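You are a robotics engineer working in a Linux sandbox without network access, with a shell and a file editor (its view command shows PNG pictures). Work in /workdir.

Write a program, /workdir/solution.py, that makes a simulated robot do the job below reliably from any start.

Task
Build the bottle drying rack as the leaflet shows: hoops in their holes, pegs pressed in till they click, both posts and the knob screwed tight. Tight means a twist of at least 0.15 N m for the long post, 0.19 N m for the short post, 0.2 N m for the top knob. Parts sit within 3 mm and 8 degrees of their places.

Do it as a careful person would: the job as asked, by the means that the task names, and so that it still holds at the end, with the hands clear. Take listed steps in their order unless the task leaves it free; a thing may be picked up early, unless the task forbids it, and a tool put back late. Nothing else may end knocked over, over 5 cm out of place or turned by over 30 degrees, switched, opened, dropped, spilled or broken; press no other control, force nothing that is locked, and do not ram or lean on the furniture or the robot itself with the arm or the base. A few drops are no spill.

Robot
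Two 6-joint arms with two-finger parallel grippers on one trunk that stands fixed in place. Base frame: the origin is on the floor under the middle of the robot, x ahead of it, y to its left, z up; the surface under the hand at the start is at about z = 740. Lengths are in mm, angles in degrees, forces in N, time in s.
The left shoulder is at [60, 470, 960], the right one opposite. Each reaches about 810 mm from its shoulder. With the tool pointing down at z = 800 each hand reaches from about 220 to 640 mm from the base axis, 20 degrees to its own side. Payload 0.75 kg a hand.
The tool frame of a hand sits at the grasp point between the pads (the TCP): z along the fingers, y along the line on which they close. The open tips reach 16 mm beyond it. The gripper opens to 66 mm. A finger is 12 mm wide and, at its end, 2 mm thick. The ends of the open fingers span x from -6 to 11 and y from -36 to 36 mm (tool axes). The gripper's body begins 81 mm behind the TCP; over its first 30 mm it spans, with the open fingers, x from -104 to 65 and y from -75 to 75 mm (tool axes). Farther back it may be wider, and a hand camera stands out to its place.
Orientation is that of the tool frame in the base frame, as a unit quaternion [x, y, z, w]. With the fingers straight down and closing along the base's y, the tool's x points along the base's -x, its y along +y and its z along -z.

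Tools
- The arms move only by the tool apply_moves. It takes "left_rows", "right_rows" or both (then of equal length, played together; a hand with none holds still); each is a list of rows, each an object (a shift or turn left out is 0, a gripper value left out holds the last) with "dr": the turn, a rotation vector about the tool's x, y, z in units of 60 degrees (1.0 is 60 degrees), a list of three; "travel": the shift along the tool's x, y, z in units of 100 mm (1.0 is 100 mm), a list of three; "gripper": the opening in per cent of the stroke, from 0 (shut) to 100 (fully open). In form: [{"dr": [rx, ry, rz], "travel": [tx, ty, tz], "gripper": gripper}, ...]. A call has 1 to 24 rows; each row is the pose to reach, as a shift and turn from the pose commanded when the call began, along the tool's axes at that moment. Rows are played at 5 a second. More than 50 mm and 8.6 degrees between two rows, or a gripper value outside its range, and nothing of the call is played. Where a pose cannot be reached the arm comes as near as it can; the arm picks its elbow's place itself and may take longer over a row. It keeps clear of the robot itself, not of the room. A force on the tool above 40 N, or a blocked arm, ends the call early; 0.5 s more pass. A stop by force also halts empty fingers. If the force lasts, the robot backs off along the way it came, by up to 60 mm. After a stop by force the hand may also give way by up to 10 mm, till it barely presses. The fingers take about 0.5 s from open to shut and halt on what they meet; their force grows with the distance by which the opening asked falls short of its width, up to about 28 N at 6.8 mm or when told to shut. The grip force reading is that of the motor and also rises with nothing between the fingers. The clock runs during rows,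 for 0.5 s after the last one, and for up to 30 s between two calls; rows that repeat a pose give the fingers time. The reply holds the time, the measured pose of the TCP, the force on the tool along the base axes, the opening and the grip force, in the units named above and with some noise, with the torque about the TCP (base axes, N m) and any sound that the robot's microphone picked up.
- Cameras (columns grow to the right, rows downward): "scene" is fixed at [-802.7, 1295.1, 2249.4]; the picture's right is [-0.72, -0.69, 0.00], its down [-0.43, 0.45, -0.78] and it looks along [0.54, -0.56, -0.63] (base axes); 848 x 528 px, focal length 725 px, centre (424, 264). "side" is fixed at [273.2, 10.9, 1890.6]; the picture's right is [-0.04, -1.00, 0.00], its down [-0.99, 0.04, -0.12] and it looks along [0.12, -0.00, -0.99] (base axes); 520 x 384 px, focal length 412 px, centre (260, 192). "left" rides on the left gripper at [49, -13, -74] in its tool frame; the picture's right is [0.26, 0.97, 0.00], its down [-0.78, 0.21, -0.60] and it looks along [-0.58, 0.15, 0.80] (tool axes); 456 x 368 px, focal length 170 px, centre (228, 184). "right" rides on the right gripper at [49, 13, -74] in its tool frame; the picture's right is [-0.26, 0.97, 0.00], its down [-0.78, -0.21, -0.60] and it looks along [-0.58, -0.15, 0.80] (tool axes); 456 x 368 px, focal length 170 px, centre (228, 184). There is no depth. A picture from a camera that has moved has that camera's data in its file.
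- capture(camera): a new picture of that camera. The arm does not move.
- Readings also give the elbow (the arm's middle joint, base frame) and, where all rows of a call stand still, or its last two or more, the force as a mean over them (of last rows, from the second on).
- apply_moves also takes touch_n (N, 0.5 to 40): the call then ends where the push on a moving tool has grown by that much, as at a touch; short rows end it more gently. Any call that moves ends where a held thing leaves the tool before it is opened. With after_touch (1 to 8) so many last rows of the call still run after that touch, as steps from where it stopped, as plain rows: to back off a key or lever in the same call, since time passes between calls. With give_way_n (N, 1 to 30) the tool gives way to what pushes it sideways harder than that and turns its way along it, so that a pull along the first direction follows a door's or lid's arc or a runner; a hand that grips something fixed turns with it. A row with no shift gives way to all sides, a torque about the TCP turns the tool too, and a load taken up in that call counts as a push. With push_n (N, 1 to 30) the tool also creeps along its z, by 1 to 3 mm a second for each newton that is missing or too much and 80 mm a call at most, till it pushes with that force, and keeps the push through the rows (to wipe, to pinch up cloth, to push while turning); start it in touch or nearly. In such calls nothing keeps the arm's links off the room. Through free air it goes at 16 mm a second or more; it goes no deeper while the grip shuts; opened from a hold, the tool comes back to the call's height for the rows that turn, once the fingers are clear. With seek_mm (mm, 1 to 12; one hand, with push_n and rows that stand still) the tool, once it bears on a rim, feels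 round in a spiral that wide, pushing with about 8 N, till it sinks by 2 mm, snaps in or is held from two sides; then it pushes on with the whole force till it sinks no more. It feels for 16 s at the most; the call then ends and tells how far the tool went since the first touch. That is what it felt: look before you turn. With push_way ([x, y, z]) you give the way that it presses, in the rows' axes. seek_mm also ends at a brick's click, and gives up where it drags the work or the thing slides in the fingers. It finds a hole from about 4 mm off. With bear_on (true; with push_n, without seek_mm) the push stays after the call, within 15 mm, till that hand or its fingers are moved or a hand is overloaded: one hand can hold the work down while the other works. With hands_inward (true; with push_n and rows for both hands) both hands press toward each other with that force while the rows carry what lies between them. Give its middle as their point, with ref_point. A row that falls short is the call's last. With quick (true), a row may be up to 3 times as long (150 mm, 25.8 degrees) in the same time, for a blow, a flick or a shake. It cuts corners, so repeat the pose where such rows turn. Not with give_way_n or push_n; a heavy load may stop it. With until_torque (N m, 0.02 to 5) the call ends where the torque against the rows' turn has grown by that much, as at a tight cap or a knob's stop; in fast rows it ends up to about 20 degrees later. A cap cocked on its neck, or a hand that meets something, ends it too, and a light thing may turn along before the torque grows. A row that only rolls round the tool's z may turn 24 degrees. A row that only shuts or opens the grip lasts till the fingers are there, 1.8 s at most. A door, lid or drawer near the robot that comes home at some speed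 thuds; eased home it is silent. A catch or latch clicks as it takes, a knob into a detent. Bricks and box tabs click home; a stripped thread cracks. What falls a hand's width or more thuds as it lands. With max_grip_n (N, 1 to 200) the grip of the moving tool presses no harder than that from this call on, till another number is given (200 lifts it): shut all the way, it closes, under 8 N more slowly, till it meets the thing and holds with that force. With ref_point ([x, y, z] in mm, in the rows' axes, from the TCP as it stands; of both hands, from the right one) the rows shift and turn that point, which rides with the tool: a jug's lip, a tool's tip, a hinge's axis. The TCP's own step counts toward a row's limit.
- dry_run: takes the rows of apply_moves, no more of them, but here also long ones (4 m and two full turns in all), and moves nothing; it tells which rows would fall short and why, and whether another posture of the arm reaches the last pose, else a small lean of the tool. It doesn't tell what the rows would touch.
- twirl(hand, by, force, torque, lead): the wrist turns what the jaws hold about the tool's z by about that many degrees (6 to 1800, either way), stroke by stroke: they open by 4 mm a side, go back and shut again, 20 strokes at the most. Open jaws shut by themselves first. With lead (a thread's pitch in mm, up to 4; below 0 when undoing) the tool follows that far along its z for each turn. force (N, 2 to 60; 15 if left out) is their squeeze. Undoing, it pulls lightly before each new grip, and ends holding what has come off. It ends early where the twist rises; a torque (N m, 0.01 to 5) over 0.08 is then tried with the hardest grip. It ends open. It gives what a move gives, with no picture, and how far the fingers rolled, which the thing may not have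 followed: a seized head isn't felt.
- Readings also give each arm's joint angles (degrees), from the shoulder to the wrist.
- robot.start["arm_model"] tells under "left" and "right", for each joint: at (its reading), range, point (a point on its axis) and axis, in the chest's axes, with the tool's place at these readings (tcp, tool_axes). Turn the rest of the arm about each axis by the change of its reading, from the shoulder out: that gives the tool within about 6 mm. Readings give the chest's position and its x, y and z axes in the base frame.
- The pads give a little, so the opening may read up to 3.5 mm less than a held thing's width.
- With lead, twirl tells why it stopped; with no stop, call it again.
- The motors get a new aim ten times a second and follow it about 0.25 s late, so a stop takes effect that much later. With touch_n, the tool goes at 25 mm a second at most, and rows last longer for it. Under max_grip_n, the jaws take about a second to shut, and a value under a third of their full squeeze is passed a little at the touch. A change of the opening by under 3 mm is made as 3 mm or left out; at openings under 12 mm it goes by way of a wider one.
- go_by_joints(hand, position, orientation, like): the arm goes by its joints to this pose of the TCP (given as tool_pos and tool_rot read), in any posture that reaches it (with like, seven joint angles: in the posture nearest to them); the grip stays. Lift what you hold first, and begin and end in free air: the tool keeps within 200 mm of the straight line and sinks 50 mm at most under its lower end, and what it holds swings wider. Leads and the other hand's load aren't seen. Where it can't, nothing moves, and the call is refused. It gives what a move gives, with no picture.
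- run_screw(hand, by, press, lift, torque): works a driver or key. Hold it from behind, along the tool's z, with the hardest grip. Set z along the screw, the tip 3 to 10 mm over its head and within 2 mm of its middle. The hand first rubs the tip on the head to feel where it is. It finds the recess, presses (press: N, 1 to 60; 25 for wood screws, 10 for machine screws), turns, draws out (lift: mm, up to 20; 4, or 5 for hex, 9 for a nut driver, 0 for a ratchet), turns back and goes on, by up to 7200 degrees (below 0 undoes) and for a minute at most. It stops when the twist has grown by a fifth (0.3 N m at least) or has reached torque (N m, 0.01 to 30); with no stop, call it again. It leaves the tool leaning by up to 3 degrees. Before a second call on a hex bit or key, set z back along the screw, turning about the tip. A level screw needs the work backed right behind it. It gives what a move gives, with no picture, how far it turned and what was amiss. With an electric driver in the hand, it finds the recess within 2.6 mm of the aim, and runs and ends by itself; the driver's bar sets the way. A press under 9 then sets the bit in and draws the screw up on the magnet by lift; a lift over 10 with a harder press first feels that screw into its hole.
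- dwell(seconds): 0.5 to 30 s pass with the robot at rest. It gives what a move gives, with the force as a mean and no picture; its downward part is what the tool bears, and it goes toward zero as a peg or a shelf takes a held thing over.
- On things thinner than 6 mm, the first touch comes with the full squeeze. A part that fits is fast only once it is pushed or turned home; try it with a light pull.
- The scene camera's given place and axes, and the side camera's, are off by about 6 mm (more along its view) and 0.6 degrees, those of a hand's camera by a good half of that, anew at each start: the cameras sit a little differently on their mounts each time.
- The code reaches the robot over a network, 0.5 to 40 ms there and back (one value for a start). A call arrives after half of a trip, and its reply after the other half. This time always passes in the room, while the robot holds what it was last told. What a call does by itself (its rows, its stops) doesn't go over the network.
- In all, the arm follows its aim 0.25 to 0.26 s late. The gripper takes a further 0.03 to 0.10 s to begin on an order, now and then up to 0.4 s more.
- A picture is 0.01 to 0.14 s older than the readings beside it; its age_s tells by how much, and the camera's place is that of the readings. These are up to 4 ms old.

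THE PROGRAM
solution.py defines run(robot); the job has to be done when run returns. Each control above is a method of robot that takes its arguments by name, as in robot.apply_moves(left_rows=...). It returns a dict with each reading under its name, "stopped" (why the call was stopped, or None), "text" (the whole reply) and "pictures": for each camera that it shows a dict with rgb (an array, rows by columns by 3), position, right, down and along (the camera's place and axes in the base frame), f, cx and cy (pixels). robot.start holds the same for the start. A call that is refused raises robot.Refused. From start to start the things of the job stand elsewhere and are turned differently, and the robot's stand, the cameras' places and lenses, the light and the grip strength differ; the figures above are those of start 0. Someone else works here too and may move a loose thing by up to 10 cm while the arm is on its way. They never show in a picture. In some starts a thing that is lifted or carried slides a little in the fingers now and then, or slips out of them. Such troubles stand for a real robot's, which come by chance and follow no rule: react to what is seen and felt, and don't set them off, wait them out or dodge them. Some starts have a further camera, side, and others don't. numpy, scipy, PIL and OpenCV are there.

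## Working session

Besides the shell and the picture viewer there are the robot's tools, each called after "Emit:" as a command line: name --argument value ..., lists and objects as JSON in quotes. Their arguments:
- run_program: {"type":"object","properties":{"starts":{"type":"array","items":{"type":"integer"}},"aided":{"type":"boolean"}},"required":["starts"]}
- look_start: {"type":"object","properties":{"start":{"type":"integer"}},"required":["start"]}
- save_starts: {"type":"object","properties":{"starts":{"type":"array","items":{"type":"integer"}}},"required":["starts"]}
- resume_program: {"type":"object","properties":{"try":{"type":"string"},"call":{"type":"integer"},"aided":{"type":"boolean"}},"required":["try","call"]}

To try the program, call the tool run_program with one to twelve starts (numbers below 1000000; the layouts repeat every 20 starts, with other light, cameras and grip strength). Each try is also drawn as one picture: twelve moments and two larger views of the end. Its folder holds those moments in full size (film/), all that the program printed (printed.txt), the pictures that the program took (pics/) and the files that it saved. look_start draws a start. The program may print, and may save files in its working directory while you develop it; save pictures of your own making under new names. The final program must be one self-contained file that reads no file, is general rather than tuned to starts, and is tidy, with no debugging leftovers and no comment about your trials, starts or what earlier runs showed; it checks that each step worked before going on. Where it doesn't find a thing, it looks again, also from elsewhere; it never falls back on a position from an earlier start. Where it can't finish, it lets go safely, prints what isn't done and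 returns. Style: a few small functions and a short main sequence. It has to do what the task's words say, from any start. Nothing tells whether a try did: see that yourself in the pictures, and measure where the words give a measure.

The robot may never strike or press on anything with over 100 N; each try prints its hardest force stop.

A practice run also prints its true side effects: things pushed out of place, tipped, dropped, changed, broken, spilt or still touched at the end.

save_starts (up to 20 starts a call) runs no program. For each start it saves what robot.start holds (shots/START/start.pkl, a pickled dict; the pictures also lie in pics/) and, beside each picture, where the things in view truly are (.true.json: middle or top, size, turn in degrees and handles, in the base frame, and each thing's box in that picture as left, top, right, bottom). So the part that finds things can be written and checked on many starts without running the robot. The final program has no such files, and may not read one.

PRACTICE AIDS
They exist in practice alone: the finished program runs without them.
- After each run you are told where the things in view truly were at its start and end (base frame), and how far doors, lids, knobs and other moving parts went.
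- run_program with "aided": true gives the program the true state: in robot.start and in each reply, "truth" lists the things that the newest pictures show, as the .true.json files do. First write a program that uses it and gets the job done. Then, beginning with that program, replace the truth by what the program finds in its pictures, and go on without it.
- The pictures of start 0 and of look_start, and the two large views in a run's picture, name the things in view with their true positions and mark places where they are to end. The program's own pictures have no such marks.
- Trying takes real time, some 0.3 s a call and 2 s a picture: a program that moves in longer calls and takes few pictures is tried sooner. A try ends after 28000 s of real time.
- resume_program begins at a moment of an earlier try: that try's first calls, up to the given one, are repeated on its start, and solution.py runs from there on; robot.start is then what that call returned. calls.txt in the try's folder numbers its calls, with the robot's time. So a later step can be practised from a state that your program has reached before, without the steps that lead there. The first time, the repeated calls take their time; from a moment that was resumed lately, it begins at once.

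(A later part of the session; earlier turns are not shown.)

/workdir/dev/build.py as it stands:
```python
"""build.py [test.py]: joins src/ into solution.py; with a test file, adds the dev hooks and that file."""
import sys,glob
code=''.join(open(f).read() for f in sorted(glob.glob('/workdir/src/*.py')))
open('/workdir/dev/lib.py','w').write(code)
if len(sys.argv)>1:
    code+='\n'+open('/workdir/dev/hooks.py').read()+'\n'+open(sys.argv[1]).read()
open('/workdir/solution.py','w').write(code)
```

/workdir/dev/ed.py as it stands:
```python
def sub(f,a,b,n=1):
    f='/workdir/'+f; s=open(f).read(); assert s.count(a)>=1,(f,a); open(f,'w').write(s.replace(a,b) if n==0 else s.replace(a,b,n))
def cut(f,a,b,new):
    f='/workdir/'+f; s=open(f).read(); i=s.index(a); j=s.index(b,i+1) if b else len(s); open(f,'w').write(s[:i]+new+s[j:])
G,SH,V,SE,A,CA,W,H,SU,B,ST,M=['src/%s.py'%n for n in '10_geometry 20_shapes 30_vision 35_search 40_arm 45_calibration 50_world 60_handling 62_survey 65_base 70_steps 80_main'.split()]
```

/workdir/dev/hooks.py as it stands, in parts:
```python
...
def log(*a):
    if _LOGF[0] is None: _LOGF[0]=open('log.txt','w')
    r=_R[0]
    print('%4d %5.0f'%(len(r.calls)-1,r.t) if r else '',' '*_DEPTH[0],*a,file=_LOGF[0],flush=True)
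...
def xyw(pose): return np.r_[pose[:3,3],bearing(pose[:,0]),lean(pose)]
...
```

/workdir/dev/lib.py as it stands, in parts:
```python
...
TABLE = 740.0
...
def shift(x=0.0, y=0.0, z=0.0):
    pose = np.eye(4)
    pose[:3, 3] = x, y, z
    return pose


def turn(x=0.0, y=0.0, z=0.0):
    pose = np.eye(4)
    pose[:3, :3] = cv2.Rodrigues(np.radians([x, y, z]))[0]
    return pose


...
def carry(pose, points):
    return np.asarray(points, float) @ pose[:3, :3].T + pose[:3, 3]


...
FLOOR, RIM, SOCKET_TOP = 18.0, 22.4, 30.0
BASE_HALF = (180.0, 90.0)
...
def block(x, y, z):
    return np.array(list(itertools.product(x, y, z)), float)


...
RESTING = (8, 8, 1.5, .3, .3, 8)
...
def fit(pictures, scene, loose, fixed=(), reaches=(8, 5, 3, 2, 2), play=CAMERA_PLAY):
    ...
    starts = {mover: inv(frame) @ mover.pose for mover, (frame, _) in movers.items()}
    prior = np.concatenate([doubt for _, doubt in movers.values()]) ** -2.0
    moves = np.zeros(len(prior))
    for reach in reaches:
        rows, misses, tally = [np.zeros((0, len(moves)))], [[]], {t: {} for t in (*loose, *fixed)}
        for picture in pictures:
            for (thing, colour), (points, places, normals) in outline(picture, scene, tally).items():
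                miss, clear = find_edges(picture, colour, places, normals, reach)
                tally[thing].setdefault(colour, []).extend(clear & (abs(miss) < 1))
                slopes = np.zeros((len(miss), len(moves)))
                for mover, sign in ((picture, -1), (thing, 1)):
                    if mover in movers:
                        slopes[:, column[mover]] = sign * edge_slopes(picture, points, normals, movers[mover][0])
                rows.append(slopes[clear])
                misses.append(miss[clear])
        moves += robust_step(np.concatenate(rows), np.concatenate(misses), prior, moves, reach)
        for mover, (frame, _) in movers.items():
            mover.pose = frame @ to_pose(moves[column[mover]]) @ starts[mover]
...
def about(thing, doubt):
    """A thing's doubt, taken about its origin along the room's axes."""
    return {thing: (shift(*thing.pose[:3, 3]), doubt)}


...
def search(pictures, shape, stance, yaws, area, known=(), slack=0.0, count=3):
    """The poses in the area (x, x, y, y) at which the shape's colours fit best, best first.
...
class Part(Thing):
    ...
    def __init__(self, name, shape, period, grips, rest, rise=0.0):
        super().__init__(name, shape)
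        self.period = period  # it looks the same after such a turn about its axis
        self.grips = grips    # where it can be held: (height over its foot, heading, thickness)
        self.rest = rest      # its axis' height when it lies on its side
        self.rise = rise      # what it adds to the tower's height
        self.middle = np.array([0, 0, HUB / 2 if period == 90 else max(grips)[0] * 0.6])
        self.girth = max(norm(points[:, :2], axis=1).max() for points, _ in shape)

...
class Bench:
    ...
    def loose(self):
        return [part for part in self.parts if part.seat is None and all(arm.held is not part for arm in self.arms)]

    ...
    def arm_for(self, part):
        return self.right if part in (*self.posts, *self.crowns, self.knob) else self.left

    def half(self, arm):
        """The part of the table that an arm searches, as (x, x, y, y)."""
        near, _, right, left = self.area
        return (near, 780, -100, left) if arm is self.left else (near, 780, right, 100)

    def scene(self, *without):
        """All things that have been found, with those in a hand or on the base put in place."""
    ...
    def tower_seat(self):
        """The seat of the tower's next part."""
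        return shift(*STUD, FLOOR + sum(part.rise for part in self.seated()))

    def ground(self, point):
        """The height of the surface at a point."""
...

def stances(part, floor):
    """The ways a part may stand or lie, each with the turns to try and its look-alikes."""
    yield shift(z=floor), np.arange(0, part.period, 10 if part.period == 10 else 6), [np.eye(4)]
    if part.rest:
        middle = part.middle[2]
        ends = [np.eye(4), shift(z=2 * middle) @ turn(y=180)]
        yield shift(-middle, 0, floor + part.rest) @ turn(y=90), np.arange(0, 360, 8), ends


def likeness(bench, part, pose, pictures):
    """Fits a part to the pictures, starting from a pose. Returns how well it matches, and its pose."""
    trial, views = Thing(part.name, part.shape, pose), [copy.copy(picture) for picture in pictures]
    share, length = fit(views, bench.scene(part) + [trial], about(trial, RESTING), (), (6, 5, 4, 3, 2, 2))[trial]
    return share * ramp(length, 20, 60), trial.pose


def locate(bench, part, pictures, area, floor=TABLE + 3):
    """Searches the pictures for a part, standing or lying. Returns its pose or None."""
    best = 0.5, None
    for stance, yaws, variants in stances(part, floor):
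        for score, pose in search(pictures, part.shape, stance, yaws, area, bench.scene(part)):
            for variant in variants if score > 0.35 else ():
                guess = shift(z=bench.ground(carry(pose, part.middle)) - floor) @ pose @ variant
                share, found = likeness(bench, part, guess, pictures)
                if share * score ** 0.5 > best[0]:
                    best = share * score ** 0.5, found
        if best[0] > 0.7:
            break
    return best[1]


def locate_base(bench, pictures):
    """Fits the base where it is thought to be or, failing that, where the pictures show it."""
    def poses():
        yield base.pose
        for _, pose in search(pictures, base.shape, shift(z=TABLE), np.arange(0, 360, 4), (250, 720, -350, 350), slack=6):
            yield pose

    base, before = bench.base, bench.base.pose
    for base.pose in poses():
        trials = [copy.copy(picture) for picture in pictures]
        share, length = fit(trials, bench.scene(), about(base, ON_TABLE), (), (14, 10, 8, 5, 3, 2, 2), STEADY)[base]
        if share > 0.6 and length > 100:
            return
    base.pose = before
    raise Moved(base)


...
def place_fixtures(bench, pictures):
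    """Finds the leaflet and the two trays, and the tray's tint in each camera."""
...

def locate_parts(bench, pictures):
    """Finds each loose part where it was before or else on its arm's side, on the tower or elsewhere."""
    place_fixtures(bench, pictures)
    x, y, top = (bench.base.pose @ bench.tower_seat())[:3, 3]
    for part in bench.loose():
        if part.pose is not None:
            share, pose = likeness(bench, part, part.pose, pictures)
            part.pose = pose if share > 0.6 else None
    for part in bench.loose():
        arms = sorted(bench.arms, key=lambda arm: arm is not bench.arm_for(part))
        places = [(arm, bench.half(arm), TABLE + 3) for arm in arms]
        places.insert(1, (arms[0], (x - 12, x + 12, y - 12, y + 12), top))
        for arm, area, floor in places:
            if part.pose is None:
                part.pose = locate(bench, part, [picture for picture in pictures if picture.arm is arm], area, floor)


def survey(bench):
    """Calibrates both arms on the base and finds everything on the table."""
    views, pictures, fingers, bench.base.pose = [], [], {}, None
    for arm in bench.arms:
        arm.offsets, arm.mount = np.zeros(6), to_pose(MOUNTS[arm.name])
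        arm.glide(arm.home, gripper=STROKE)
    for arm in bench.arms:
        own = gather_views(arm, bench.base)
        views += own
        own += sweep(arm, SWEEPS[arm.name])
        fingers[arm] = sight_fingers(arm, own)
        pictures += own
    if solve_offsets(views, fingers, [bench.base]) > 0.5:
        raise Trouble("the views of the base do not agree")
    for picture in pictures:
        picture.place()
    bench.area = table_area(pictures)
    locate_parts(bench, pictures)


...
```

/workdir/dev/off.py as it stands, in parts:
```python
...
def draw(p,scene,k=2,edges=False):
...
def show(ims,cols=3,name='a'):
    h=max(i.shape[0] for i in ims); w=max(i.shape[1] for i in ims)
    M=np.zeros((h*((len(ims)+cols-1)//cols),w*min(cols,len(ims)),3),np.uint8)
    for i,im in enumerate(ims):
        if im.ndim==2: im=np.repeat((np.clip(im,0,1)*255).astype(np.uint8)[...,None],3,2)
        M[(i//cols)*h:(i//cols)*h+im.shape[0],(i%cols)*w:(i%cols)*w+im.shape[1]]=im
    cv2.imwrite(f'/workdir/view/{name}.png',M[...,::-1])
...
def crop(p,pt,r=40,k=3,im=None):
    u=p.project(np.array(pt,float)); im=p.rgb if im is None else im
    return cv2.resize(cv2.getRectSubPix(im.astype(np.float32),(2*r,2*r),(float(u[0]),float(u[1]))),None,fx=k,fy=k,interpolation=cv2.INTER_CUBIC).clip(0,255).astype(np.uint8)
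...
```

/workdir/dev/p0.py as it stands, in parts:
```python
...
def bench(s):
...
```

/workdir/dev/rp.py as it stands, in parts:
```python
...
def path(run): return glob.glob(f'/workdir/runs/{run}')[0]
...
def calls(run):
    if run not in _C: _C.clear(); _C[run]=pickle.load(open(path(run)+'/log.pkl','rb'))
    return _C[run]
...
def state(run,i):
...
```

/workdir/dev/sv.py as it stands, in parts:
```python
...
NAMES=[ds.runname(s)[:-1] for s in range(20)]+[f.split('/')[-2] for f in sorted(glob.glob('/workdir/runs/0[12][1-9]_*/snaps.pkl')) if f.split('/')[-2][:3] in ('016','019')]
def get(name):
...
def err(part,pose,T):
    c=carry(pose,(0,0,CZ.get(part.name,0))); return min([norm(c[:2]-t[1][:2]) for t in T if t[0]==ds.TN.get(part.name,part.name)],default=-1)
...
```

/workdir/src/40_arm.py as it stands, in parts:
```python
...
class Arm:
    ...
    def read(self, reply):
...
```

View /workdir/view/a.png

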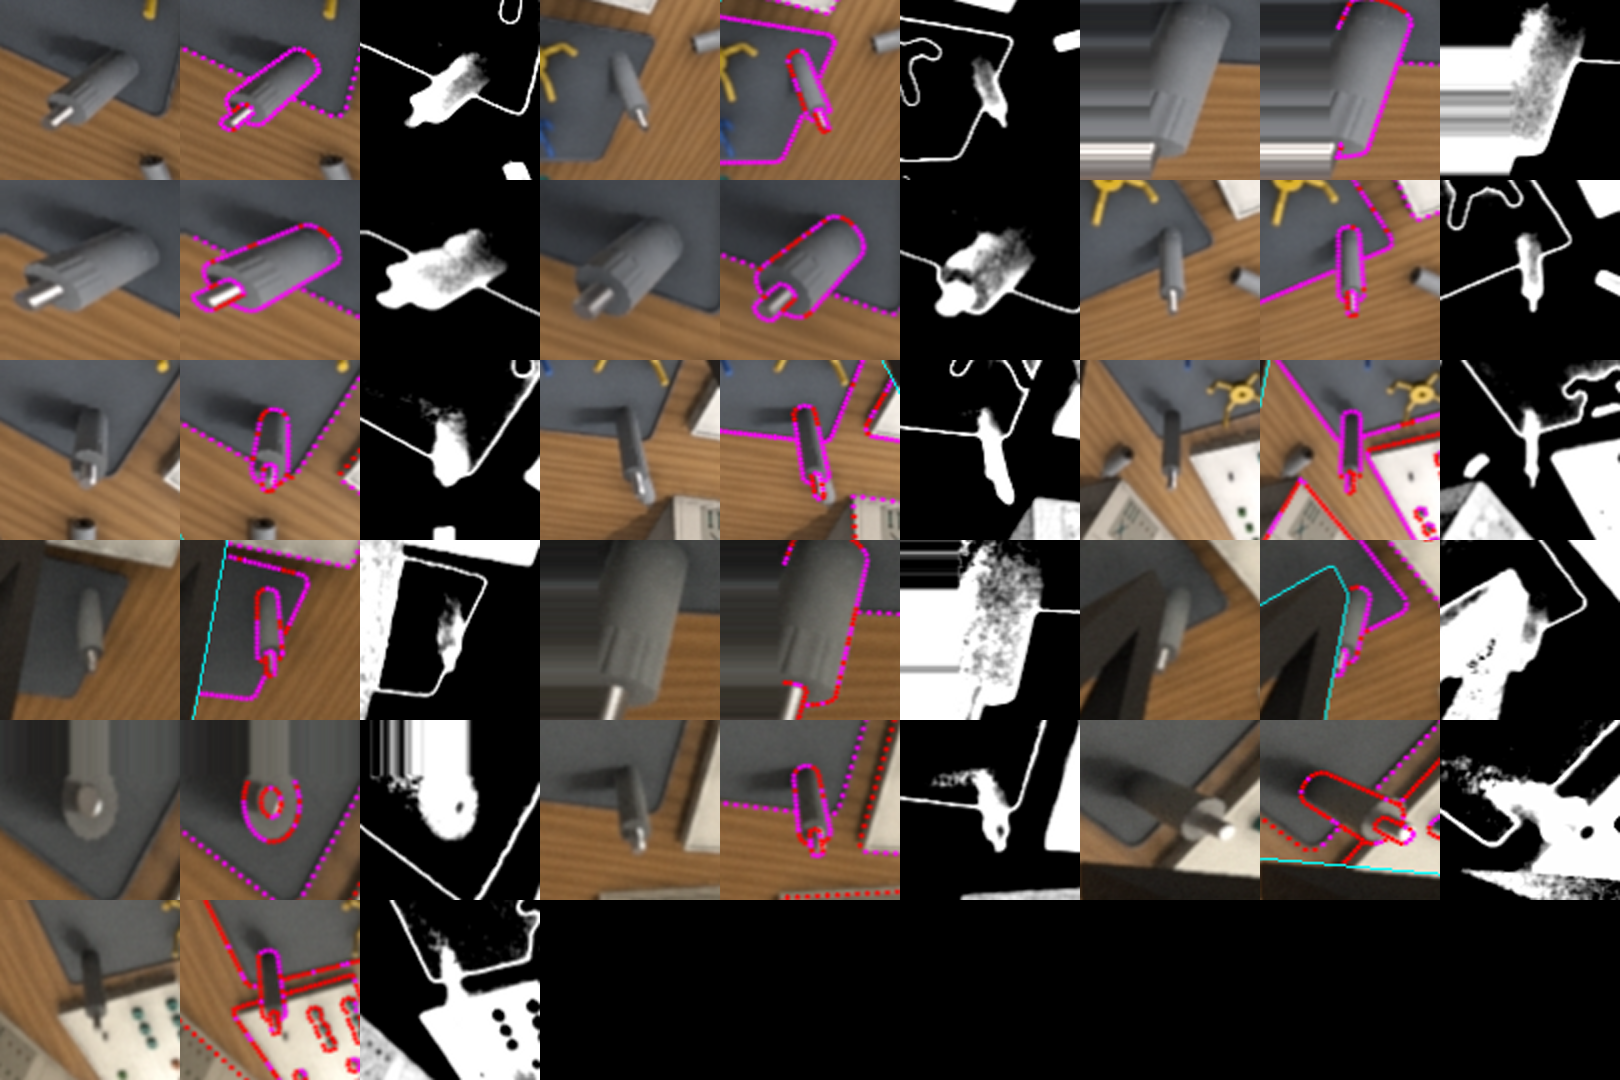

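```bash
cd /workdir && python3 dev/st.py 016 | cut -c1-420; python3 dev/st.py 015 | cut -c1-300; grep -h "check_grip ->" runs/01[569]_*/log.txt | python3 -c "
import sys,re
for l in sys.stdin:
    m=re.search(r'd\[(.*?)\]',l)
    v=[float(x) for x in m[1].split()]
    if max(map(abs,v[:3]))>3 or v[3]>5: print(l[:150].rstrip())
" | head -40
```

```text
100 DD [204 pick the green peg is not where it was seen] [238 pick the green peg is not where it was seen] [270 count_parts no green peg is to be seen] [345 pick the green peg is not where it was seen] P [687 start_thread the top knob does not go in] [779 start_thread the top knob does not go in] [879 start_thread the top knob does not go in] P [1023 start_thread the top knob does not go in] [1209 tighten the top kno
101 DDDD P [611 start_thread the top knob does not go in] [707 start_thread the top knob does not go in] [800 start_thread the top knob does not go in] P [938 start_thread the top knob does not go in] [1045 start_thread the top knob does not go in] [1135 start_thread the top knob does not go in] P END | 1147 1670
103 [47 count_parts no orange peg is to be seen] P DDDDDDDDDDDDDDDD [367 drag the rack base is not where it was seen] D [402 drag the rack base is not where it was seen] D {605 []  7 (right hand): the held thing left the tool} [605 roll the right arm stopped in row 7 (right hand): the held t] [638 count_parts no short post is to be seen] [666 count_parts no short post is to be seen] [694 count_parts no long post is t
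104 D {264 []  7 (right hand): the held thing left the tool} [264 roll the right arm stopped in row 7 (right hand): the held t] [297 start_thread there is no way to bring the long post to its p] [327 pick the long post is not where it was seen] [359 count_parts no short post is to be seen] [390 pick the long post is not where it was seen] [436 pick the long post is not where it was seen] Traceback CRASH | 436 735
106 DDDD {325 []  7 (right hand): the held thing left the tool} [325 roll the right arm stopped in row 7 (right hand): the held t] [358 count_parts no long post is to be seen] [386 count_parts no long post is to be seen] [414 count_parts no long post is to be seen] [442 count_parts no long post is to be seen] [470 count_parts no long post is to be seen] END | 470 795
108 P DDDDDDDDDDD P P [718 start_thread the top knob does not go in] [804 start_thread the top knob does not go in] [892 start_thread the top knob does not go in] P [1029 start_thread the top knob does not go in] [1119 start_thread the top knob does not go in] [1210 start_thread the top knob does not go in] P END | 1221 1816
109 DDDDD P [604 start_thread the top knob does not go in] [698 start_thread the top knob does not go in] [794 start_thread the top knob does not go in] P [931 start_thread the top knob does not go in] [1028 start_thread the top knob does not go in] [1124 start_thread the top knob does not go in] P END | 1135 1689
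114 [49 count_parts no short post is to be seen] [77 count_parts no short post is to be seen] DDDDDDD P P {616 ['heard: thud']  13 (right hand): the held thing left the tool} [616 travel the right arm stopped in row 13 (right hand): the hel] P [791 start_thread the top knob does not go in] [888 start_thread the top knob does not go in] P [1058 start_thread the top knob does not go in] [1181 start_thread the top knob 
116 P DDDDD [611 start_thread the top knob does not go in] [704 start_thread the top knob does not go in] [804 start_thread the top knob does not go in] [809 recover the rack base is not where it was seen] [814 recover the rack base is not where it was seen] [819 recover the rack base is not where it was seen] P END | 830 1285
117 DDD {348 []  4 (right hand): the held thing left the tool} [353 tighten the rack base is not where it was seen] [450 travel the right arm finds no clear way] [482 travel the right arm finds no clear way] [510 travel the right arm finds no clear way] [538 travel the right arm finds no clear way] [566 travel the right arm finds no clear way] [594 travel the right arm finds no clear way] END | 594 984
  0 DDD P [452 lower the short post does not go in] Traceback | 452 654
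  2 P DDDDD [453 lower the short post does not go in] Traceback | 453 678
  3 P DDDDDDDDDD [416 leave the green peg does not sit in its place] Traceback | 416 633
  4 D [146 lower the hoop does not go in] Traceback | 146 234
  8 P DDDDDDD [302 pick the orange peg is not where it was seen] Traceback | 302 450
  9 DDDDDD [391 leave the green peg does not sit in its place] Traceback | 391 572
 11 P D [271 leave the green peg does not sit in its place] Traceback | 271 395
 15 DDDDD [343 leave the green peg does not sit in its place] Traceback | 343 499
 16 P DDD [108 drag the rack base is not where it was seen] Traceback | 108 202
 17 DD [74 drag the rack base is not where it was seen] Traceback | 74 140
  99   186   check_grip -> ('hoop 0.93/28 d[-3.2  1.7  0.9  2.5]', 'truth', ([305.0, -90.0, 827.0], 62.0, 1))
  86   163   check_grip -> ('hoop 0.97/39 d[ 4.2 -0.7  0.2  3.4]', 'truth', ([270.0, -73.0, 828.0], -96.0, 1))
 150   255   check_grip -> ('hoop 0.71/42 d[-7.4  3.9 -0.9  6. ]', 'truth', ([333.0, -39.0, 814.0], -114.0, 3))
 181   317   check_grip -> ('hoop 0.74/34 d[ 3.3 -2.   0.9  2.3]', 'truth', ([288.0, -54.0, 829.0], -122.0, 1))
 398   619   check_grip -> ('short post 0.71/93 d[-3.3 -5.6  2.5  6.4]', 'truth', ([343.0, -136.0, 935.0], -37.0, 0))
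 400   621   check_grip -> ('short post 0.30/67 d[-2.7 -4.  -2.3  5.2]', 'truth', ([343.0, -138.0, 920.0], -37.0, 1))
 410   632   check_grip -> ('short post 0.71/90 d[-2.7 -5.3 -0.1  7. ]', 'truth', ([343.0, -139.0, 921.0], -38.0, 0))
 422   644   check_grip -> ('short post 0.70/89 d[-2.9 -5.1 -0.5  7.4]', 'truth', ([340.0, -144.0, 919.0], -39.0, 0))
 428   651   check_grip -> ('short post 0.70/91 d[-4.5 -6.6  2.4  6.7]', 'truth', ([339.0, -144.0, 920.0], -38.0, 2))
 434   657   check_grip -> ('short post 0.72/90 d[-3.  -5.2 -0.   7.1]', 'truth', ([340.0, -147.0, 920.0], -39.0, 0))
 439   662   check_grip -> ('short post 0.75/91 d[-3.8 -5.8  0.5  7.9]', 'truth', ([338.0, -147.0, 922.0], -39.0, 1))
 450   674   check_grip -> ('short post 0.70/92 d[-2.4 -3.6 -0.3  1.1]', 'truth', ([335.0, -150.0, 919.0], -39.0, 1))
 337   538   check_grip -> ('orange peg 0.71/17 d[ 2.6 -4.3  1.4  0.7]', 'truth', ([331.0, 74.0, 817.0], -122.0, 0))
  78   152   check_grip -> ('hoop 0.06/48 d[-3.4  0.8 -1.   1.7]', 'truth', ([299.0, -76.0, 809.0], 83.0, 1))
  93   171   check_grip -> ('hoop 0.10/42 d[-3.3  1.1 -0.2  1.9]', 'truth', ([297.0, -77.0, 805.0], 82.0, 1))
 101   180   check_grip -> ('hoop 0.81/54 d[-3.5  0.2  1.4  2.8]', 'truth', ([294.0, -76.0, 814.0], 83.0, 5))
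 245   358   check_grip -> ('hoop 0.94/52 d[-0.2 -1.9  3.7  1. ]', 'truth', ([367.0, -45.0, 828.0], -154.0, 1))
 212   331   check_grip -> ('hoop 0.71/48 d[-4.6  6.6 -1.8  4.6]', 'truth', ([377.0, -47.0, 831.0], -136.0, 1))
 514   862   check_grip -> ('short post 0.78/87 d[-4.3 -4.5 -0.5  8. ]', 'truth', ([408.0, -95.0, 920.0], -10.0, 1))
 107   190   check_grip -> ('hoop 0.77/66 d[ 9.7 -3.4  0.5  7.8]', 'truth', ([385.0, 29.0, 820.0], -103.0, 1))
 175   318   check_grip -> ('hoop 0.90/58 d[-2.1  0.3 -3.4  0.9]', 'truth', ([423.0, 73.0, 822.0], -94.0, 2))
 533   938   check_grip -> ('green peg 1.00/89 d[ 3.6 -3.9  0.3  3.4]', 'truth', ([441.0, -39.0, 858.0], -130.0, 3))
 161   285   check_grip -> ('hoop 0.88/75 d[ 0.6 -0.7 -4.2  1.3]', 'truth', ([375.0, -71.0, 823.0], -150.0, 0))
 548   900   check_grip -> ('short post 0.73/94 d[-3.1 -2.2 -0.9  0.9]', 'truth', ([438.0, -188.0, 923.0], 85.0, 1))
 248   426   check_grip -> ('orange peg 0.22/18 d[ 3.7 -6.2  2.5  3.1]', 'truth', ([377.0, 100.0, 833.0], -138.0, 0))
 250   428   check_grip -> ('orange peg 0.72/29 d[-5.3  7.9  3.   8.3]', 'truth', ([379.0, 102.0, 819.0], -138.0, 0))
 334   553   check_grip -> ('long post 0.71/96 d[ 9.7  7.  -1.6  7.8]', 'truth', ([412.0, -156.0, 849.0], -68.0, 1))
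 412   687    check_grip -> ('short post 0.81/131 d[-4.5  4.8 -5.4  8. ]', 'truth', ([489.0, -355.0, 795.0], -101.0, 1))
 187   346   check_grip -> ('hoop 0.84/69 d[-2.   1.3 -3.6  3.5]', 'truth', ([396.0, 12.0, 818.0], -122.0, 3))
 516   870    check_grip -> ('short post 0.84/130 d[ 8.4 -2.1 -2.1  7.5]', 'truth', ([443.0, -262.0, 806.0], 132.0, 8))
 150   283   check_grip -> ('hoop 0.79/39 d[ 6.4 -6.5 -2.8  6.7]', 'truth', ([390.0, -45.0, 826.0], 46.0, 1))
 432   711    check_grip -> ('short post 0.71/91 d[ 4.2 -5.4  0.4  7.2]', 'truth', ([353.0, -102.0, 937.0], -154.0, 0))
 434   713    check_grip -> ('short post 0.74/91 d[ 2.5 -3.1 -1.   1. ]', 'truth', ([354.0, -104.0, 920.0], -155.0, 0))
  91   184   check_grip -> ('hoop 0.79/52 d[-6.5  1.9  3.7  4.9]', 'truth', ([264.0, -54.0, 828.0], -97.0, 1))
 373   609    check_grip -> ('short post 0.71/87 d[ 3.9 -5.4 -0.   7.5]', 'truth', ([353.0, -50.0, 921.0], 49.0, 1))
 417   674    check_grip -> ('long post 0.74/117 d[-5.6 11.8 -0.8  8.3]', 'truth', ([450.0, -116.0, 851.0], -3.0, 0))
 419   676    check_grip -> ('long post 0.70/117 d[-12.3  24.2   0.1  17.5]', 'truth', ([453.0, -120.0, 839.0], -3.0, 0))
 544   866    check_grip -> ('short post 0.76/111 d[ 0.  -1.   3.5  3.5]', 'truth', ([445.0, -122.0, 923.0], 18.0, 0))
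 448   750     check_grip -> ('short post 0.72/140 d[-0.3 -6.  -1.1  3.2]', 'truth', ([461.0, -639.0, 780.0], -79.0, 179))
 460   778    check_grip -> ('short post 0.73/128 d[-1.2 -8.8 -0.4  8.5]', 'truth', ([344.0, -181.0, 916.0], -76.0, 175))
```

```bash
cd /workdir && python3 - <<'E'
import sys; sys.path.insert(0,'dev')
from ed import *
sub(W,'about(trial, RESTING), (), (6, 5, 4, 3, 2, 2))[trial]','about(trial, RESTING), (), (8, 7, 5, 4, 3, 2, 2))[trial]')
sub(W,'''        return (near, 780, -100, left) if arm is self.left else (near, 780, right, 100)''','''        return (near + 15, 780, -100, left) if arm is self.left else (near + 15, 780, right, 100)''')
E
python3 dev/build.py dev/t0.py; cd dev; cat > v6.py <<'E'
from sv import *
last=[None]; ms=lib.match_share
def spy(groups): last[0]=[(np.mean(g),len(g)) for g in groups]; return ms(groups)
lib.match_share=spy
for name in NAMES[int(sys.argv[1])::2]:
    B,P,T=get(name); own=[p for p in P if p.arm is B.right]; out=''
    for part in (*B.crowns,B.knob): part.pose=locate(B,part,own,B.half(B.right))
    for part in B.posts[::-1]:
        c=[]; floor=TABLE+3
        for stance,yaws,variants in stances(part,floor):
            for score,pose in search(own,part.shape,stance,yaws,B.half(B.right),B.scene(part),count=5):
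                for variant in variants if score>.5 else ():
                    guess=shift(z=B.ground(carry(pose,part.middle))-floor)@pose@variant
                    share,found=likeness(B,part,guess,own); g=sorted(last[0],key=lambda o:-o[1])+[(0,0)]*2; c.append((share*score**.5,score,share,err(part,found,T),found,g))
        def f(L):
            if not L: return '-'*19
            o=max(L,key=lambda o:o[0]); return '%.2f b%.2f s%.2f/%-3d'%(o[0],o[5][0][0],*o[5][1])
        bad=[o for o in c if o[3]>=35]
        out+=' | %s T %s %s F %s'%(part.name[0],f([o for o in c if o[3]<9]),'flip '+f([o for o in c if 9<=o[3]<35]) if 'short' in part.name else '',f(bad))
        good=[o for o in c if o[3]<9]; part.pose=max(good,key=lambda o:o[0])[4] if good else None
    print(name.replace('_start',' ').ljust(7),out,flush=True)
E
(OMP_NUM_THREADS=1 python3 v6.py 0 > /tmp/a0 & OMP_NUM_THREADS=1 python3 v6.py 1 > /tmp/a1; wait); sort /tmp/a0 /tmp/a1 | sed 's/0\././g'
```

```text
007 0    | s T .79 b.92 s.62/42  flip .64 b.91 s.12/25  F .53 b.74 s.37/113 | l T .72 b.90 s.63/131  F .28 b.39 s.33/73 
007 2    | s T .82 b.78 s.94/47  flip .52 b.71 s.25/109 F .60 b.84 s.35/74  | l T .82 b.96 s.73/71   F .39 b.58 s.41/49 
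007 3    | s T .78 b.89 s.68/41  flip .59 b.87 s.07/27  F .60 b.85 s.32/68  | l T .71 b.84 s.66/74   F .31 b.28 s.54/56 
007 4    | s T .73 b.76 s.71/93  flip .57 b.79 s.25/115 F .53 b.77 s.24/115 | l T .79 b.89 s.72/116  F .37 b.38 s.75/111
007 5    | s T .81 b.97 s.60/35  flip .66 b.96 s.12/25  F .53 b.79 s.21/63  | l T .77 b.87 s.72/68   F .33 b.66 s.00/12 
007 6    | s T .73 b.81 s.77/71  flip .27 b.42 s.11/18  F .53 b.76 s.27/92  | l T .74 b.89 s.63/89   F .20 b.33 s.09/53 
007 7    | s T .83 b.84 s.83/60  flip .52 b.87 s.10/186 F .56 b.79 s.27/81  | l T .78 b.89 s.69/74   F .31 b.55 s.00/7  
007 8    | s T .76 b.74 s.80/56  flip .55 b.75 s.26/98  F .50 b.76 s.23/94  | l T .76 b.87 s.71/97   F .26 b.42 s.14/35 
013 1    | s T .80 b.81 s.82/38  flip .62 b.84 s.26/38  F .57 b.82 s.25/83  | l T .79 b.93 s.66/98   F .21 b.28 s.32/62 
013 10   | s T .66 b.74 s.56/121 flip .57 b.70 s.33/75  F .55 b.74 s.30/66  | l T .85 b.94 s.78/77   F .27 b.36 s.26/42 
013 11   | s T .76 b.83 s.67/70  flip .59 b.83 s.14/51  F .49 b.78 s.22/73  | l T .77 b.90 s.76/80   F .23 b.34 s.28/107
013 12   | s T .79 b.86 s.66/62  flip .54 b.85 s.10/125 F .40 b.50 s.49/103 | l T .66 b.85 s.58/99   F .36 b.55 s.00/28 
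013 13   | s T .79 b.90 s.66/41  flip .55 b.85 s.12/51  F .44 b.59 s.30/113 | l T .77 b.89 s.69/125  F .20 b.19 s.46/13 
013 14   | s T .77 b.78 s.76/42  flip .58 b.77 s.32/128 F .50 b.73 s.22/125 | l T .74 b.88 s.57/127  F .25 b.41 s.11/57 
013 15   | s T .74 b.86 s.61/114 flip .56 b.84 s.12/95  F .45 b.70 s.19/103 | l T .74 b.92 s.61/110  F .13 b.22 s.08/95 
013 16   | s T .67 b.78 s.74/72  flip ------------------- F .37 b.47 s.35/139 | l T .68 b.89 s.54/149  F .20 b.33 s.14/57 
013 17   | s T .80 b.99 s.53/45  flip .81 b.99 s.43/21  F .58 b.85 s.27/63  | l T .82 b.96 s.74/57   F .40 b.58 s.00/3  
013 18   | s T .71 b.86 s.46/24  flip .62 b.90 s.21/33  F .53 b.78 s.20/84  | l T .80 b.91 s.71/89   F .29 b.32 s.40/72 
013 19   | s T .56 b.63 s.65/71  flip ------------------- F .50 b.62 s.37/107 | l T .72 b.83 s.62/110  F .21 b.28 s.29/49 
013 9    | s T .84 b.92 s.76/51  flip .61 b.90 s.31/48  F .51 b.79 s.18/98  | l T .77 b.91 s.66/85   F .19 b.31 s.14/42 
016 100  | s T .71 b.88 s.48/44  flip .60 b.85 s.12/25  F .53 b.76 s.33/113 | l T .75 b.93 s.63/132  F .19 b.27 s.18/61 
016 101  | s T .80 b.85 s.77/39  flip .60 b.86 s.16/38  F .58 b.81 s.33/82  | l T .82 b.90 s.81/97   F .29 b.44 s.30/44 
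016 103  | s T .78 b.92 s.61/41  flip .60 b.89 s.04/28  F .55 b.83 s.23/69  | l T .81 b.94 s.77/71   F .36 b.42 s.00/0  
016 104  | s T .82 b.86 s.76/72  flip .60 b.85 s.21/98  F .49 b.73 s.21/76  | l T .80 b.88 s.76/87   F .19 b.29 s.18/49 
016 106  | s T .68 b.84 s.69/71  flip ------------------- F .49 b.60 s.43/86  | l T .77 b.94 s.60/85   F .24 b.30 s.39/54 
016 108  | s T .71 b.74 s.65/55  flip .55 b.74 s.31/122 F .58 b.81 s.31/90  | l T .78 b.90 s.72/95   F .32 b.53 s.18/50 
016 109  | s T .82 b.87 s.80/49  flip .54 b.77 s.21/52  F .53 b.78 s.25/110 | l T .78 b.90 s.69/93   F .26 b.34 s.44/32 
016 114  | s T .78 b.78 s.78/50  flip .59 b.76 s.34/121 F .29 b.26 s.45/115 | l T .69 b.89 s.58/129  F .11 b.14 s.16/64 
016 116  | s T .73 b.83 s.77/69  flip .25 b.37 s.23/35  F .52 b.73 s.31/121 | l T .74 b.91 s.57/138  F -------------------
016 117  | s T .78 b.98 s.51/45  flip .78 b.92 s.50/20  F .59 b.86 s.25/65  | l T .84 b.95 s.77/60   F .28 b.28 s.58/26 
019 10   | s T .67 b.74 s.57/120 flip .60 b.73 s.36/73  F .57 b.73 s.35/66  | l T .80 b.92 s.66/74   F .31 b.36 s.36/45 
019 11   | s T .75 b.83 s.63/70  flip .59 b.86 s.08/52  F .51 b.81 s.22/73  | l T .76 b.89 s.71/76   F .28 b.33 s.55/11 
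019 12   | s T .76 b.86 s.60/62  flip .52 b.84 s.08/127 F .31 b.52 s.04/26  | l T .67 b.83 s.65/97   F .38 b.56 s.00/23 
019 15   | s T .77 b.89 s.65/113 flip .39 b.30 s.73/113 F .45 b.68 s.22/105 | l T .75 b.89 s.65/111  F .17 b.28 s.07/61 
019 16   | s T .73 b.83 s.71/72  flip .27 b.39 s.29/34  F .32 b.39 s.30/141 | l T .74 b.92 s.58/144  F .21 b.33 s.15/53 
019 17   | s T .80 b.99 s.56/45  flip .85 b.99 s.59/22  F .63 b.87 s.38/66  | l T .82 b.95 s.74/58   F .39 b.58 s.00/3  
019 2    | s T .77 b.78 s.78/45  flip .51 b.70 s.25/107 F .63 b.87 s.39/75  | l T .84 b.96 s.79/67   F .33 b.28 s.80/105
019 4    | s T .80 b.81 s.80/70  flip .59 b.81 s.25/105 F .51 b.72 s.24/86  | l T .79 b.88 s.72/92   F .32 b.43 s.24/51 
019 5    | s T .80 b.98 s.56/36  flip .69 b.95 s.21/24  F .49 b.74 s.20/71  | l T .77 b.87 s.72/76   F .36 b.55 s.32/22 
019 7    | s T .84 b.84 s.86/57  flip .52 b.86 s.10/178 F .57 b.80 s.29/76  | l T .78 b.91 s.68/66   F .31 b.50 s.34/29 
```

```bash
cd /workdir/dev && cat > v7.py <<'E'
from rp import *
for run,i,name in (('019_start10',366,'yellow'),('016_start114',616,'')):
    C=calls(run)
    print([l for l in open(path(run)+'/log.txt') if 'pick (' in l and int(l.split()[0])<i][-1])
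    for j in range(i-3,i+1):
        n,k,r=C[j]; print(j,n,len(k.get('right_rows',[])),r.get('right_tool_pos'),r.get('right_opening'),r.get('t'),r.get('stopped'))
    for j in range(i,i+14):
        if C[j][0]=='capture': print(j,[(t['name'],t['centre'],t['tilt']) for t in C[j][2]['truth'] if 'crown' in t['name'] or 'post' in t['name'] or 'knob' in t['name']])
C=calls('016_start100')
for j in (0,196,198,200,202,215,217,219,221,223,225,227,229):
    if C[j][2].get('truth'): print(j,[(t['centre'],t['tilt']) for t in C[j][2]['truth'] if 'green' in t['name']])
E
python3 v7.py | cut -c1-300;  awk '$1>=195 && $1<=205' ../runs/016_start100/log.txt | cut -c1-200
```

```text
 358   591   pick ('yellow crown', array([ 344.1, -306. ,  745.6,    3.2,    0.1]), 'tilt 0')

363 apply_moves 7 [344.0, -306.7, 764.1] 47.2 599.2 None
364 apply_moves 3 [343.8, -306.0, 764.1] 29.4 600.5 None
365 apply_moves 7 [344.2, -304.0, 790.4] 29.4 602.4 None
366 apply_moves 19 [351.2, -283.8, 892.2] 0.0 604.7 stopped in row 7 (right hand): the held thing left the tool; the commanded pose is now the measured one
373 [('yellow crown', [342.0, -302.0, 761.0], 0), ('blue crown', [384.0, -432.0, 761.0], 0), ('long post', [353.0, -102.0, 817.0], 0), ('short post', [546.0, -532.0, 779.0], 0), ('top knob', [425.0, -562.0, 756.0], 0)]
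375 [('yellow crown', [342.0, -302.0, 761.0], 0), ('blue crown', [384.0, -432.0, 761.0], 0), ('long post', [353.0, -102.0, 817.0], 0), ('short post', [546.0, -532.0, 779.0], 0), ('top knob', [425.0, -562.0, 756.0], 0)]
377 [('yellow crown', [342.0, -302.0, 761.0], 0), ('blue crown', [384.0, -432.0, 761.0], 0), ('long post', [353.0, -102.0, 817.0], 0), ('short post', [546.0, -532.0, 779.0], 0), ('top knob', [425.0, -562.0, 756.0], 0)]
379 [('yellow crown', [342.0, -302.0, 761.0], 0), ('blue crown', [384.0, -432.0, 761.0], 0), ('long post', [353.0, -102.0, 817.0], 0), ('short post', [546.0, -532.0, 779.0], 0), ('top knob', [425.0, -562.0, 756.0], 0)]
 606  1022   pick ('top knob', array([ 531.2, -502.9,  739.7,    2.4,    0. ]), 'tilt 0')

613 apply_moves 4 [533.7, -495.1, 765.2] 46.5 1034.3 None
614 apply_moves 3 [533.8, -494.5, 765.0] 30.4 1035.6 None
615 apply_moves 7 [533.6, -494.3, 788.8] 30.4 1037.5 None
616 apply_moves 24 [535.6, -468.6, 1015.8] 0.0 1041.5 stopped in row 13 (right hand): the held thing left the tool; the commanded pose is now the measured one
623 [('yellow crown', [434.0, -101.0, 868.0], 0), ('blue crown', [434.0, -102.0, 937.0], 0), ('long post', [434.0, -102.0, 817.0], 0), ('short post', [434.0, -102.0, 906.0], 0), ('top knob', [514.0, -457.0, 756.0], 90)]
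625 [('yellow crown', [434.0, -101.0, 868.0], 0), ('blue crown', [434.0, -102.0, 937.0], 0), ('long post', [434.0, -102.0, 817.0], 0), ('short post', [434.0, -102.0, 906.0], 0), ('top knob', [514.0, -457.0, 756.0], 90)]
627 [('yellow crown', [434.0, -101.0, 868.0], 0), ('blue crown', [434.0, -102.0, 937.0], 0), ('long post', [434.0, -102.0, 817.0], 0), ('short post', [434.0, -102.0, 906.0], 0), ('top knob', [514.0, -457.0, 756.0], 90)]
629 [('yellow crown', [434.0, -101.0, 868.0], 0), ('blue crown', [434.0, -102.0, 937.0], 0), ('long post', [434.0, -102.0, 817.0], 0), ('short post', [434.0, -102.0, 906.0], 0), ('top knob', [514.0, -457.0, 756.0], 90)]
0 [([535.0, 405.0, 817.0], 0), ([512.0, 339.0, 817.0], 0), ([490.0, 272.0, 817.0], 0)]
196 [([536.0, 404.0, 817.0], 0), ([513.0, 338.0, 817.0], 0), ([491.0, 272.0, 817.0], 0)]
198 [([536.0, 404.0, 817.0], 0), ([513.0, 338.0, 817.0], 0), ([491.0, 272.0, 817.0], 0)]
200 [([536.0, 404.0, 817.0], 0), ([513.0, 338.0, 817.0], 0), ([491.0, 272.0, 817.0], 0)]
202 [([536.0, 404.0, 817.0], 0), ([513.0, 338.0, 817.0], 0), ([491.0, 272.0, 817.0], 0)]
215 [([536.0, 404.0, 817.0], 0), ([513.0, 338.0, 817.0], 0), ([491.0, 272.0, 817.0], 0)]
217 [([536.0, 404.0, 817.0], 0), ([513.0, 338.0, 817.0], 0), ([491.0, 272.0, 817.0], 0)]
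219 [([536.0, 404.0, 817.0], 0), ([513.0, 338.0, 817.0], 0), ([491.0, 272.0, 817.0], 0)]
221 [([536.0, 404.0, 817.0], 0), ([513.0, 338.0, 817.0], 0), ([491.0, 272.0, 817.0], 0)]
223 [([536.0, 404.0, 817.0], 0), ([513.0, 338.0, 817.0], 0), ([491.0, 272.0, 817.0], 0)]
225 [([536.0, 404.0, 817.0], 0), ([513.0, 338.0, 817.0], 0), ([491.0, 272.0, 817.0], 0)]
227 [([536.0, 404.0, 817.0], 0), ([513.0, 338.0, 817.0], 0), ([491.0, 272.0, 817.0], 0)]
229 [([536.0, 404.0, 817.0], 0), ([513.0, 338.0, 817.0], 0), ([491.0, 272.0, 817.0], 0)]
 195   327   push foot [-0.8  0.6 13.8]
 196   328   push -> foot [ 0.4  0.5 10.9]F [-0.5  1.2  3.3] T 0.00 open 11.2 
 197   330   press -> 4 foot [-0.2  0.7  7.7]F [0.1 1.  3.5] T 0.05 open 11.2 
 198   331   press -> 10 foot [0.2 0.6 5.3]F [-0.7  1.7 12.9] T -0.02 open 11.2 
 199   332    !! ['heard: snap'] None
 199   332   press -> 13 foot [0.  0.7 1.5]F [-1.5  2.5 12.9] T -0.04 open 11.2 
 199   332   fasten foot [0.  0.7 1.5]F [-1.5  2.5 12.9] T -0.04 open 11.2
 199   332    attach ('orange peg', array([-145.,  -45.,   18.,   75.,    0.]), 'orange peg 1.00/25 d[-0.3  0.3 -0.2  0.5]', '', '')
 202   336   pick ('green peg', array([547.2, 405.7, 745.5, -17.1,   0. ]), 'tilt 16')
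 204   340    glance green peg 0.38/112 d[-3.   1.2  2.5  1.6]
 204   340   TROUBLE in pick the green peg is not where it was seen
 204   340  recover 1
```

```bash
cd /workdir && python3 - <<'E'
import sys; sys.path.insert(0,'dev')
from ed import *
sub(W,'''        self.girth = ''','''        self.ends = [np.eye(4), shift(z=np.ptp(shape[0][0][:, 2]) + 2 * shape[0][0][:, 2].min()) @ turn(y=180)]
        self.girth = ''')
cut(W,'def stances(','def likeness','''def stances(part, floor):
    """The ways a part may stand or lie, each with the turns to try and its look-alikes."""
    yield shift(z=floor), np.arange(0, part.period, 10 if part.period == 10 else 6), part.ends[:1]
    if part.rest:
        yield shift(-part.middle[2], 0, floor + part.rest) @ turn(y=90), np.arange(0, 360, 8), part.ends


''')
cut(W,'def locate(','def locate_base','''def locate(bench, part, pictures, area, floor):
    """Searches the pictures for a part, standing or lying. Returns how sure the best find is, and its pose."""
    best = 0, None
    for stance, yaws, ends in stances(part, floor):
        for score, pose in search(pictures, part.shape, stance, yaws, area, bench.scene(part), count=5):
            for end in ends if score > 0.35 and best[0] < 0.7 else ():
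                guess = shift(z=bench.ground(carry(pose, part.middle)) - floor) @ pose @ end
                share, found = likeness(bench, part, guess, pictures)
                if share * score ** 0.5 > best[0]:
                    best = share * score ** 0.5, found
        if best[0] > 0.7:
            break
    return best


''')
cut(SU,'def locate_parts(','def survey','''def hunt(bench, part, pictures):
    """Searches for a part on its arm's side, on the tower, on the base and on the other side."""
    x, y, top = (bench.base.pose @ bench.tower_seat())[:3, 3]
    corners = carry(bench.base.pose, block(*np.outer(BASE_HALF, (-1, 1)), [0]))
    own, other = sorted(bench.arms, key=lambda arm: arm is not bench.arm_for(part))
    best = 0, None
    for arm, area, floor in ((own, bench.half(own), TABLE + 3), (own, (x - 12, x + 12, y - 12, y + 12), top),
                             (own, np.sort(corners.T[:2])[:, ::3].ravel(), TABLE + FLOOR),
                             (other, bench.half(other), TABLE + 3)):
        if best[0] < 0.6:
            views = [picture for picture in pictures if picture.arm is arm]
            best = max(best, locate(bench, part, views, area, floor), key=lambda find: find[0])
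    return best


def locate_parts(bench, pictures):
    """Finds each loose part where it was before or else anywhere, the plain cases first."""
    place_fixtures(bench, pictures)
    for part in bench.loose():
        if part.pose is not None:
            share, pose = likeness(bench, part, part.pose, pictures)
            part.pose = pose if share > 0.6 else None
    for enough, part in itertools.product((0.66, 0.5), bench.loose()):
        if part.pose is None:
            sure, pose = hunt(bench, part, pictures)
            part.pose = pose if sure > enough else None


''')
E
python3 dev/build.py dev/t0.py; cd dev; cat > v8.py <<'E'
from rp import *
import re
for f in sorted(glob.glob('/workdir/runs/01[69]_*/log.txt')):
    run=f.split('/')[-2]; L=open(f).read().split('\n'); out=''
    for k,l in enumerate(L):
        m=re.search(r"pick \('(short post|long post|top knob)', array\(\[(.*?)\]",l)
        if m and float(m[2].split(',')[4])>45:
            G=[int(x.split()[0]) for x in L[k+1:k+3] if 'glance' in x]
            for i in G:
                B,a,p=state(run,i); part=[q for q in B.parts if q.name==m[1]][0]
                out+=' %d:%s'%(i,m[1][0])+'/'.join('%.2f'%likeness(B,part,part.pose@e,[p])[0] for e in part.ends)
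    if out: print(run,out)
B,a,p=state('016_start100',204); part=B.pegs['green']; print([(xyw(q.pose),likeness(B,q,q.pose,[p])[0]) for q in part]); show([draw(p,B.scene(),2)],1)
E
python3 v8.py
```

```text
016_start100  487:s0.84/0.66 489:s0.80/0.65
016_start101  404:s0.87/0.64 406:s0.78/0.64
016_start104  327:l0.27/0.34 390:l0.00/0.00 426:l0.56/0.43 428:l0.61/0.52
016_start108  504:s0.94/0.65 506:s0.88/0.65 521:s0.85/0.64 523:s0.84/0.65
016_start109  402:s0.54/0.55 404:s0.50/0.52
016_start114  490:s0.78/0.50 492:s0.83/0.47 507:s0.88/0.65 509:s0.88/0.64 651:t0.79/0.79 653:t0.64/0.66
019_start10  50:s0.89/0.64 52:s0.85/0.63
019_start11  49:s0.75/0.77 51:s0.73/0.79
019_start12  78:s0.82/0.64 80:s0.79/0.64 123:s0.85/0.64 125:s0.80/0.64 168:s0.88/0.63 170:s0.88/0.64
019_start15  367:s0.90/0.73 369:s0.83/0.70
019_start17  439:s0.70/0.84 441:s0.65/0.82
019_start2  49:s0.81/0.56 51:s0.91/0.61
019_start4  392:s0.83/0.70 394:s0.88/0.71 410:s0.94/0.63 412:s0.88/0.62
019_start7  50:s0.96/0.71 52:s0.91/0.73 96:s0.90/0.71 98:s0.97/0.71 142:s0.94/0.78 144:s0.97/0.76
[(array([501.3, 273.6, 746.7,   1. ,   0.2]), np.float64(0.5652173913043478)), (array([547.2, 405.7, 745.5, -17.1,   0. ]), np.float64(0.5)), (array([524.3, 339.7, 746.1,  -0.4,   0.1]), np.float64(0.9583333333333334))]
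```

View /workdir/view/a.png

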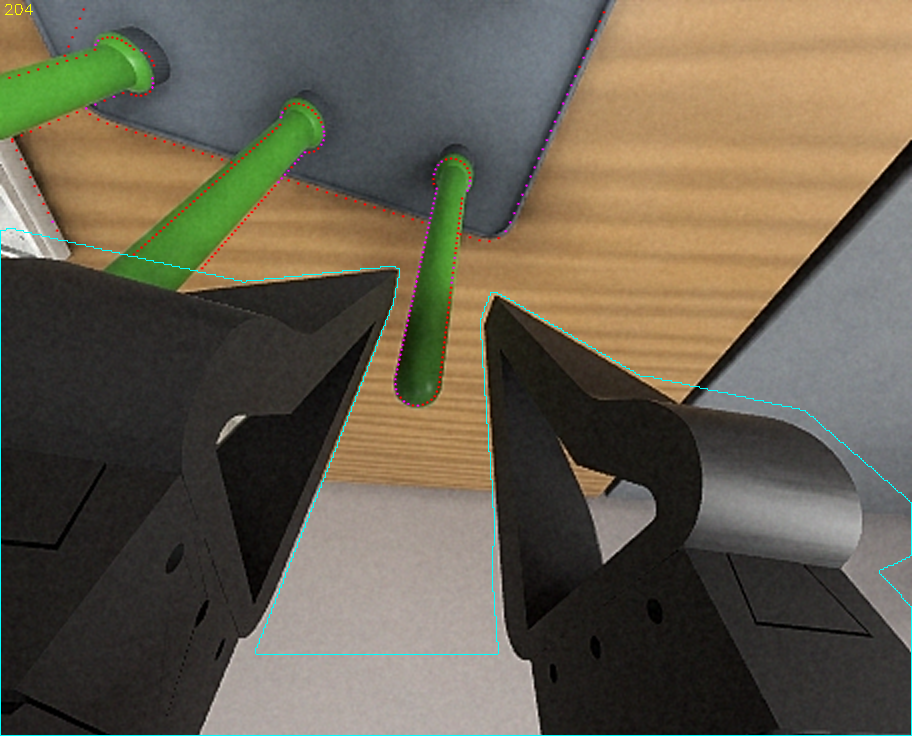

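```bash
cd /workdir && python3 - <<'E'
import sys; sys.path.insert(0,'dev')
from ed import *
sub(V,'''                tally[thing].setdefault(colour, []).extend(clear & (abs(miss) < 1))
''','''                leeway = np.maximum(1, picture.f / norm(points - picture.pose[:3, 3], axis=1))
                tally[thing].setdefault(colour, []).extend(clear & (abs(miss) < leeway))
''')
E
python3 dev/build.py dev/t0.py; cd dev; python3 v8.py | cut -c1-200; cat > v9.py <<'E'
from rp import *
ims=[]
for run,i in (('016_start109',402),('019_start11',49),('019_start17',439),('016_start104',426)):
    B,a,p=state(run,i); part=B.posts[run!='016_start104']; pose=part.pose; c=carry(pose,part.middle)
    ims.append(crop(p,c,70,3))
    for e in part.ends:
        part.pose=likeness(B,part,pose@e,[p])[1]; ims.append(crop(p,c,70,3,cv2.resize(draw(p,B.scene(),1),None,fx=1,fy=1)))
show([ims[3*j+k] for k in range(3) for j in range(4)],4)
E
python3 v9.py
```

```text
016_start100  487:s0.86/0.66 489:s0.84/0.66
016_start101  404:s0.89/0.64 406:s0.86/0.64
016_start104  327:l0.27/0.34 390:l0.00/0.00 426:l0.56/0.43 428:l0.61/0.52
016_start108  504:s0.98/0.65 506:s0.92/0.66 521:s0.91/0.64 523:s0.92/0.65
016_start109  402:s0.56/0.57 404:s0.52/0.54
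016_start114  490:s0.79/0.53 492:s0.90/0.54 507:s0.89/0.65 509:s0.89/0.64 651:t0.85/0.84 653:t0.67/0.69
019_start10  50:s0.95/0.64 52:s0.86/0.64
019_start11  49:s0.80/0.78 51:s0.80/0.84
019_start12  78:s0.88/0.64 80:s0.81/0.64 123:s0.89/0.64 125:s0.87/0.64 168:s0.90/0.64 170:s0.92/0.64
019_start15  367:s0.97/0.73 369:s0.95/0.71
019_start17  439:s0.71/0.91 441:s0.69/0.88
019_start2  49:s0.86/0.56 51:s0.95/0.62
019_start4  392:s0.87/0.70 394:s0.96/0.71 410:s0.97/0.65 412:s0.94/0.64
019_start7  50:s0.96/0.71 52:s0.91/0.73 96:s0.90/0.71 98:s0.97/0.71 142:s0.94/0.78 144:s0.97/0.76
[(array([501.3, 273.6, 746.7,   1. ,   0.2]), np.float64(0.5652173913043478)), (array([547.2, 405.7, 745.5, -17.1,   0. ]), np.float64(0.8214285714285714)), (array([524.3, 339.7, 746.1,  -0.4,   0.1])
```

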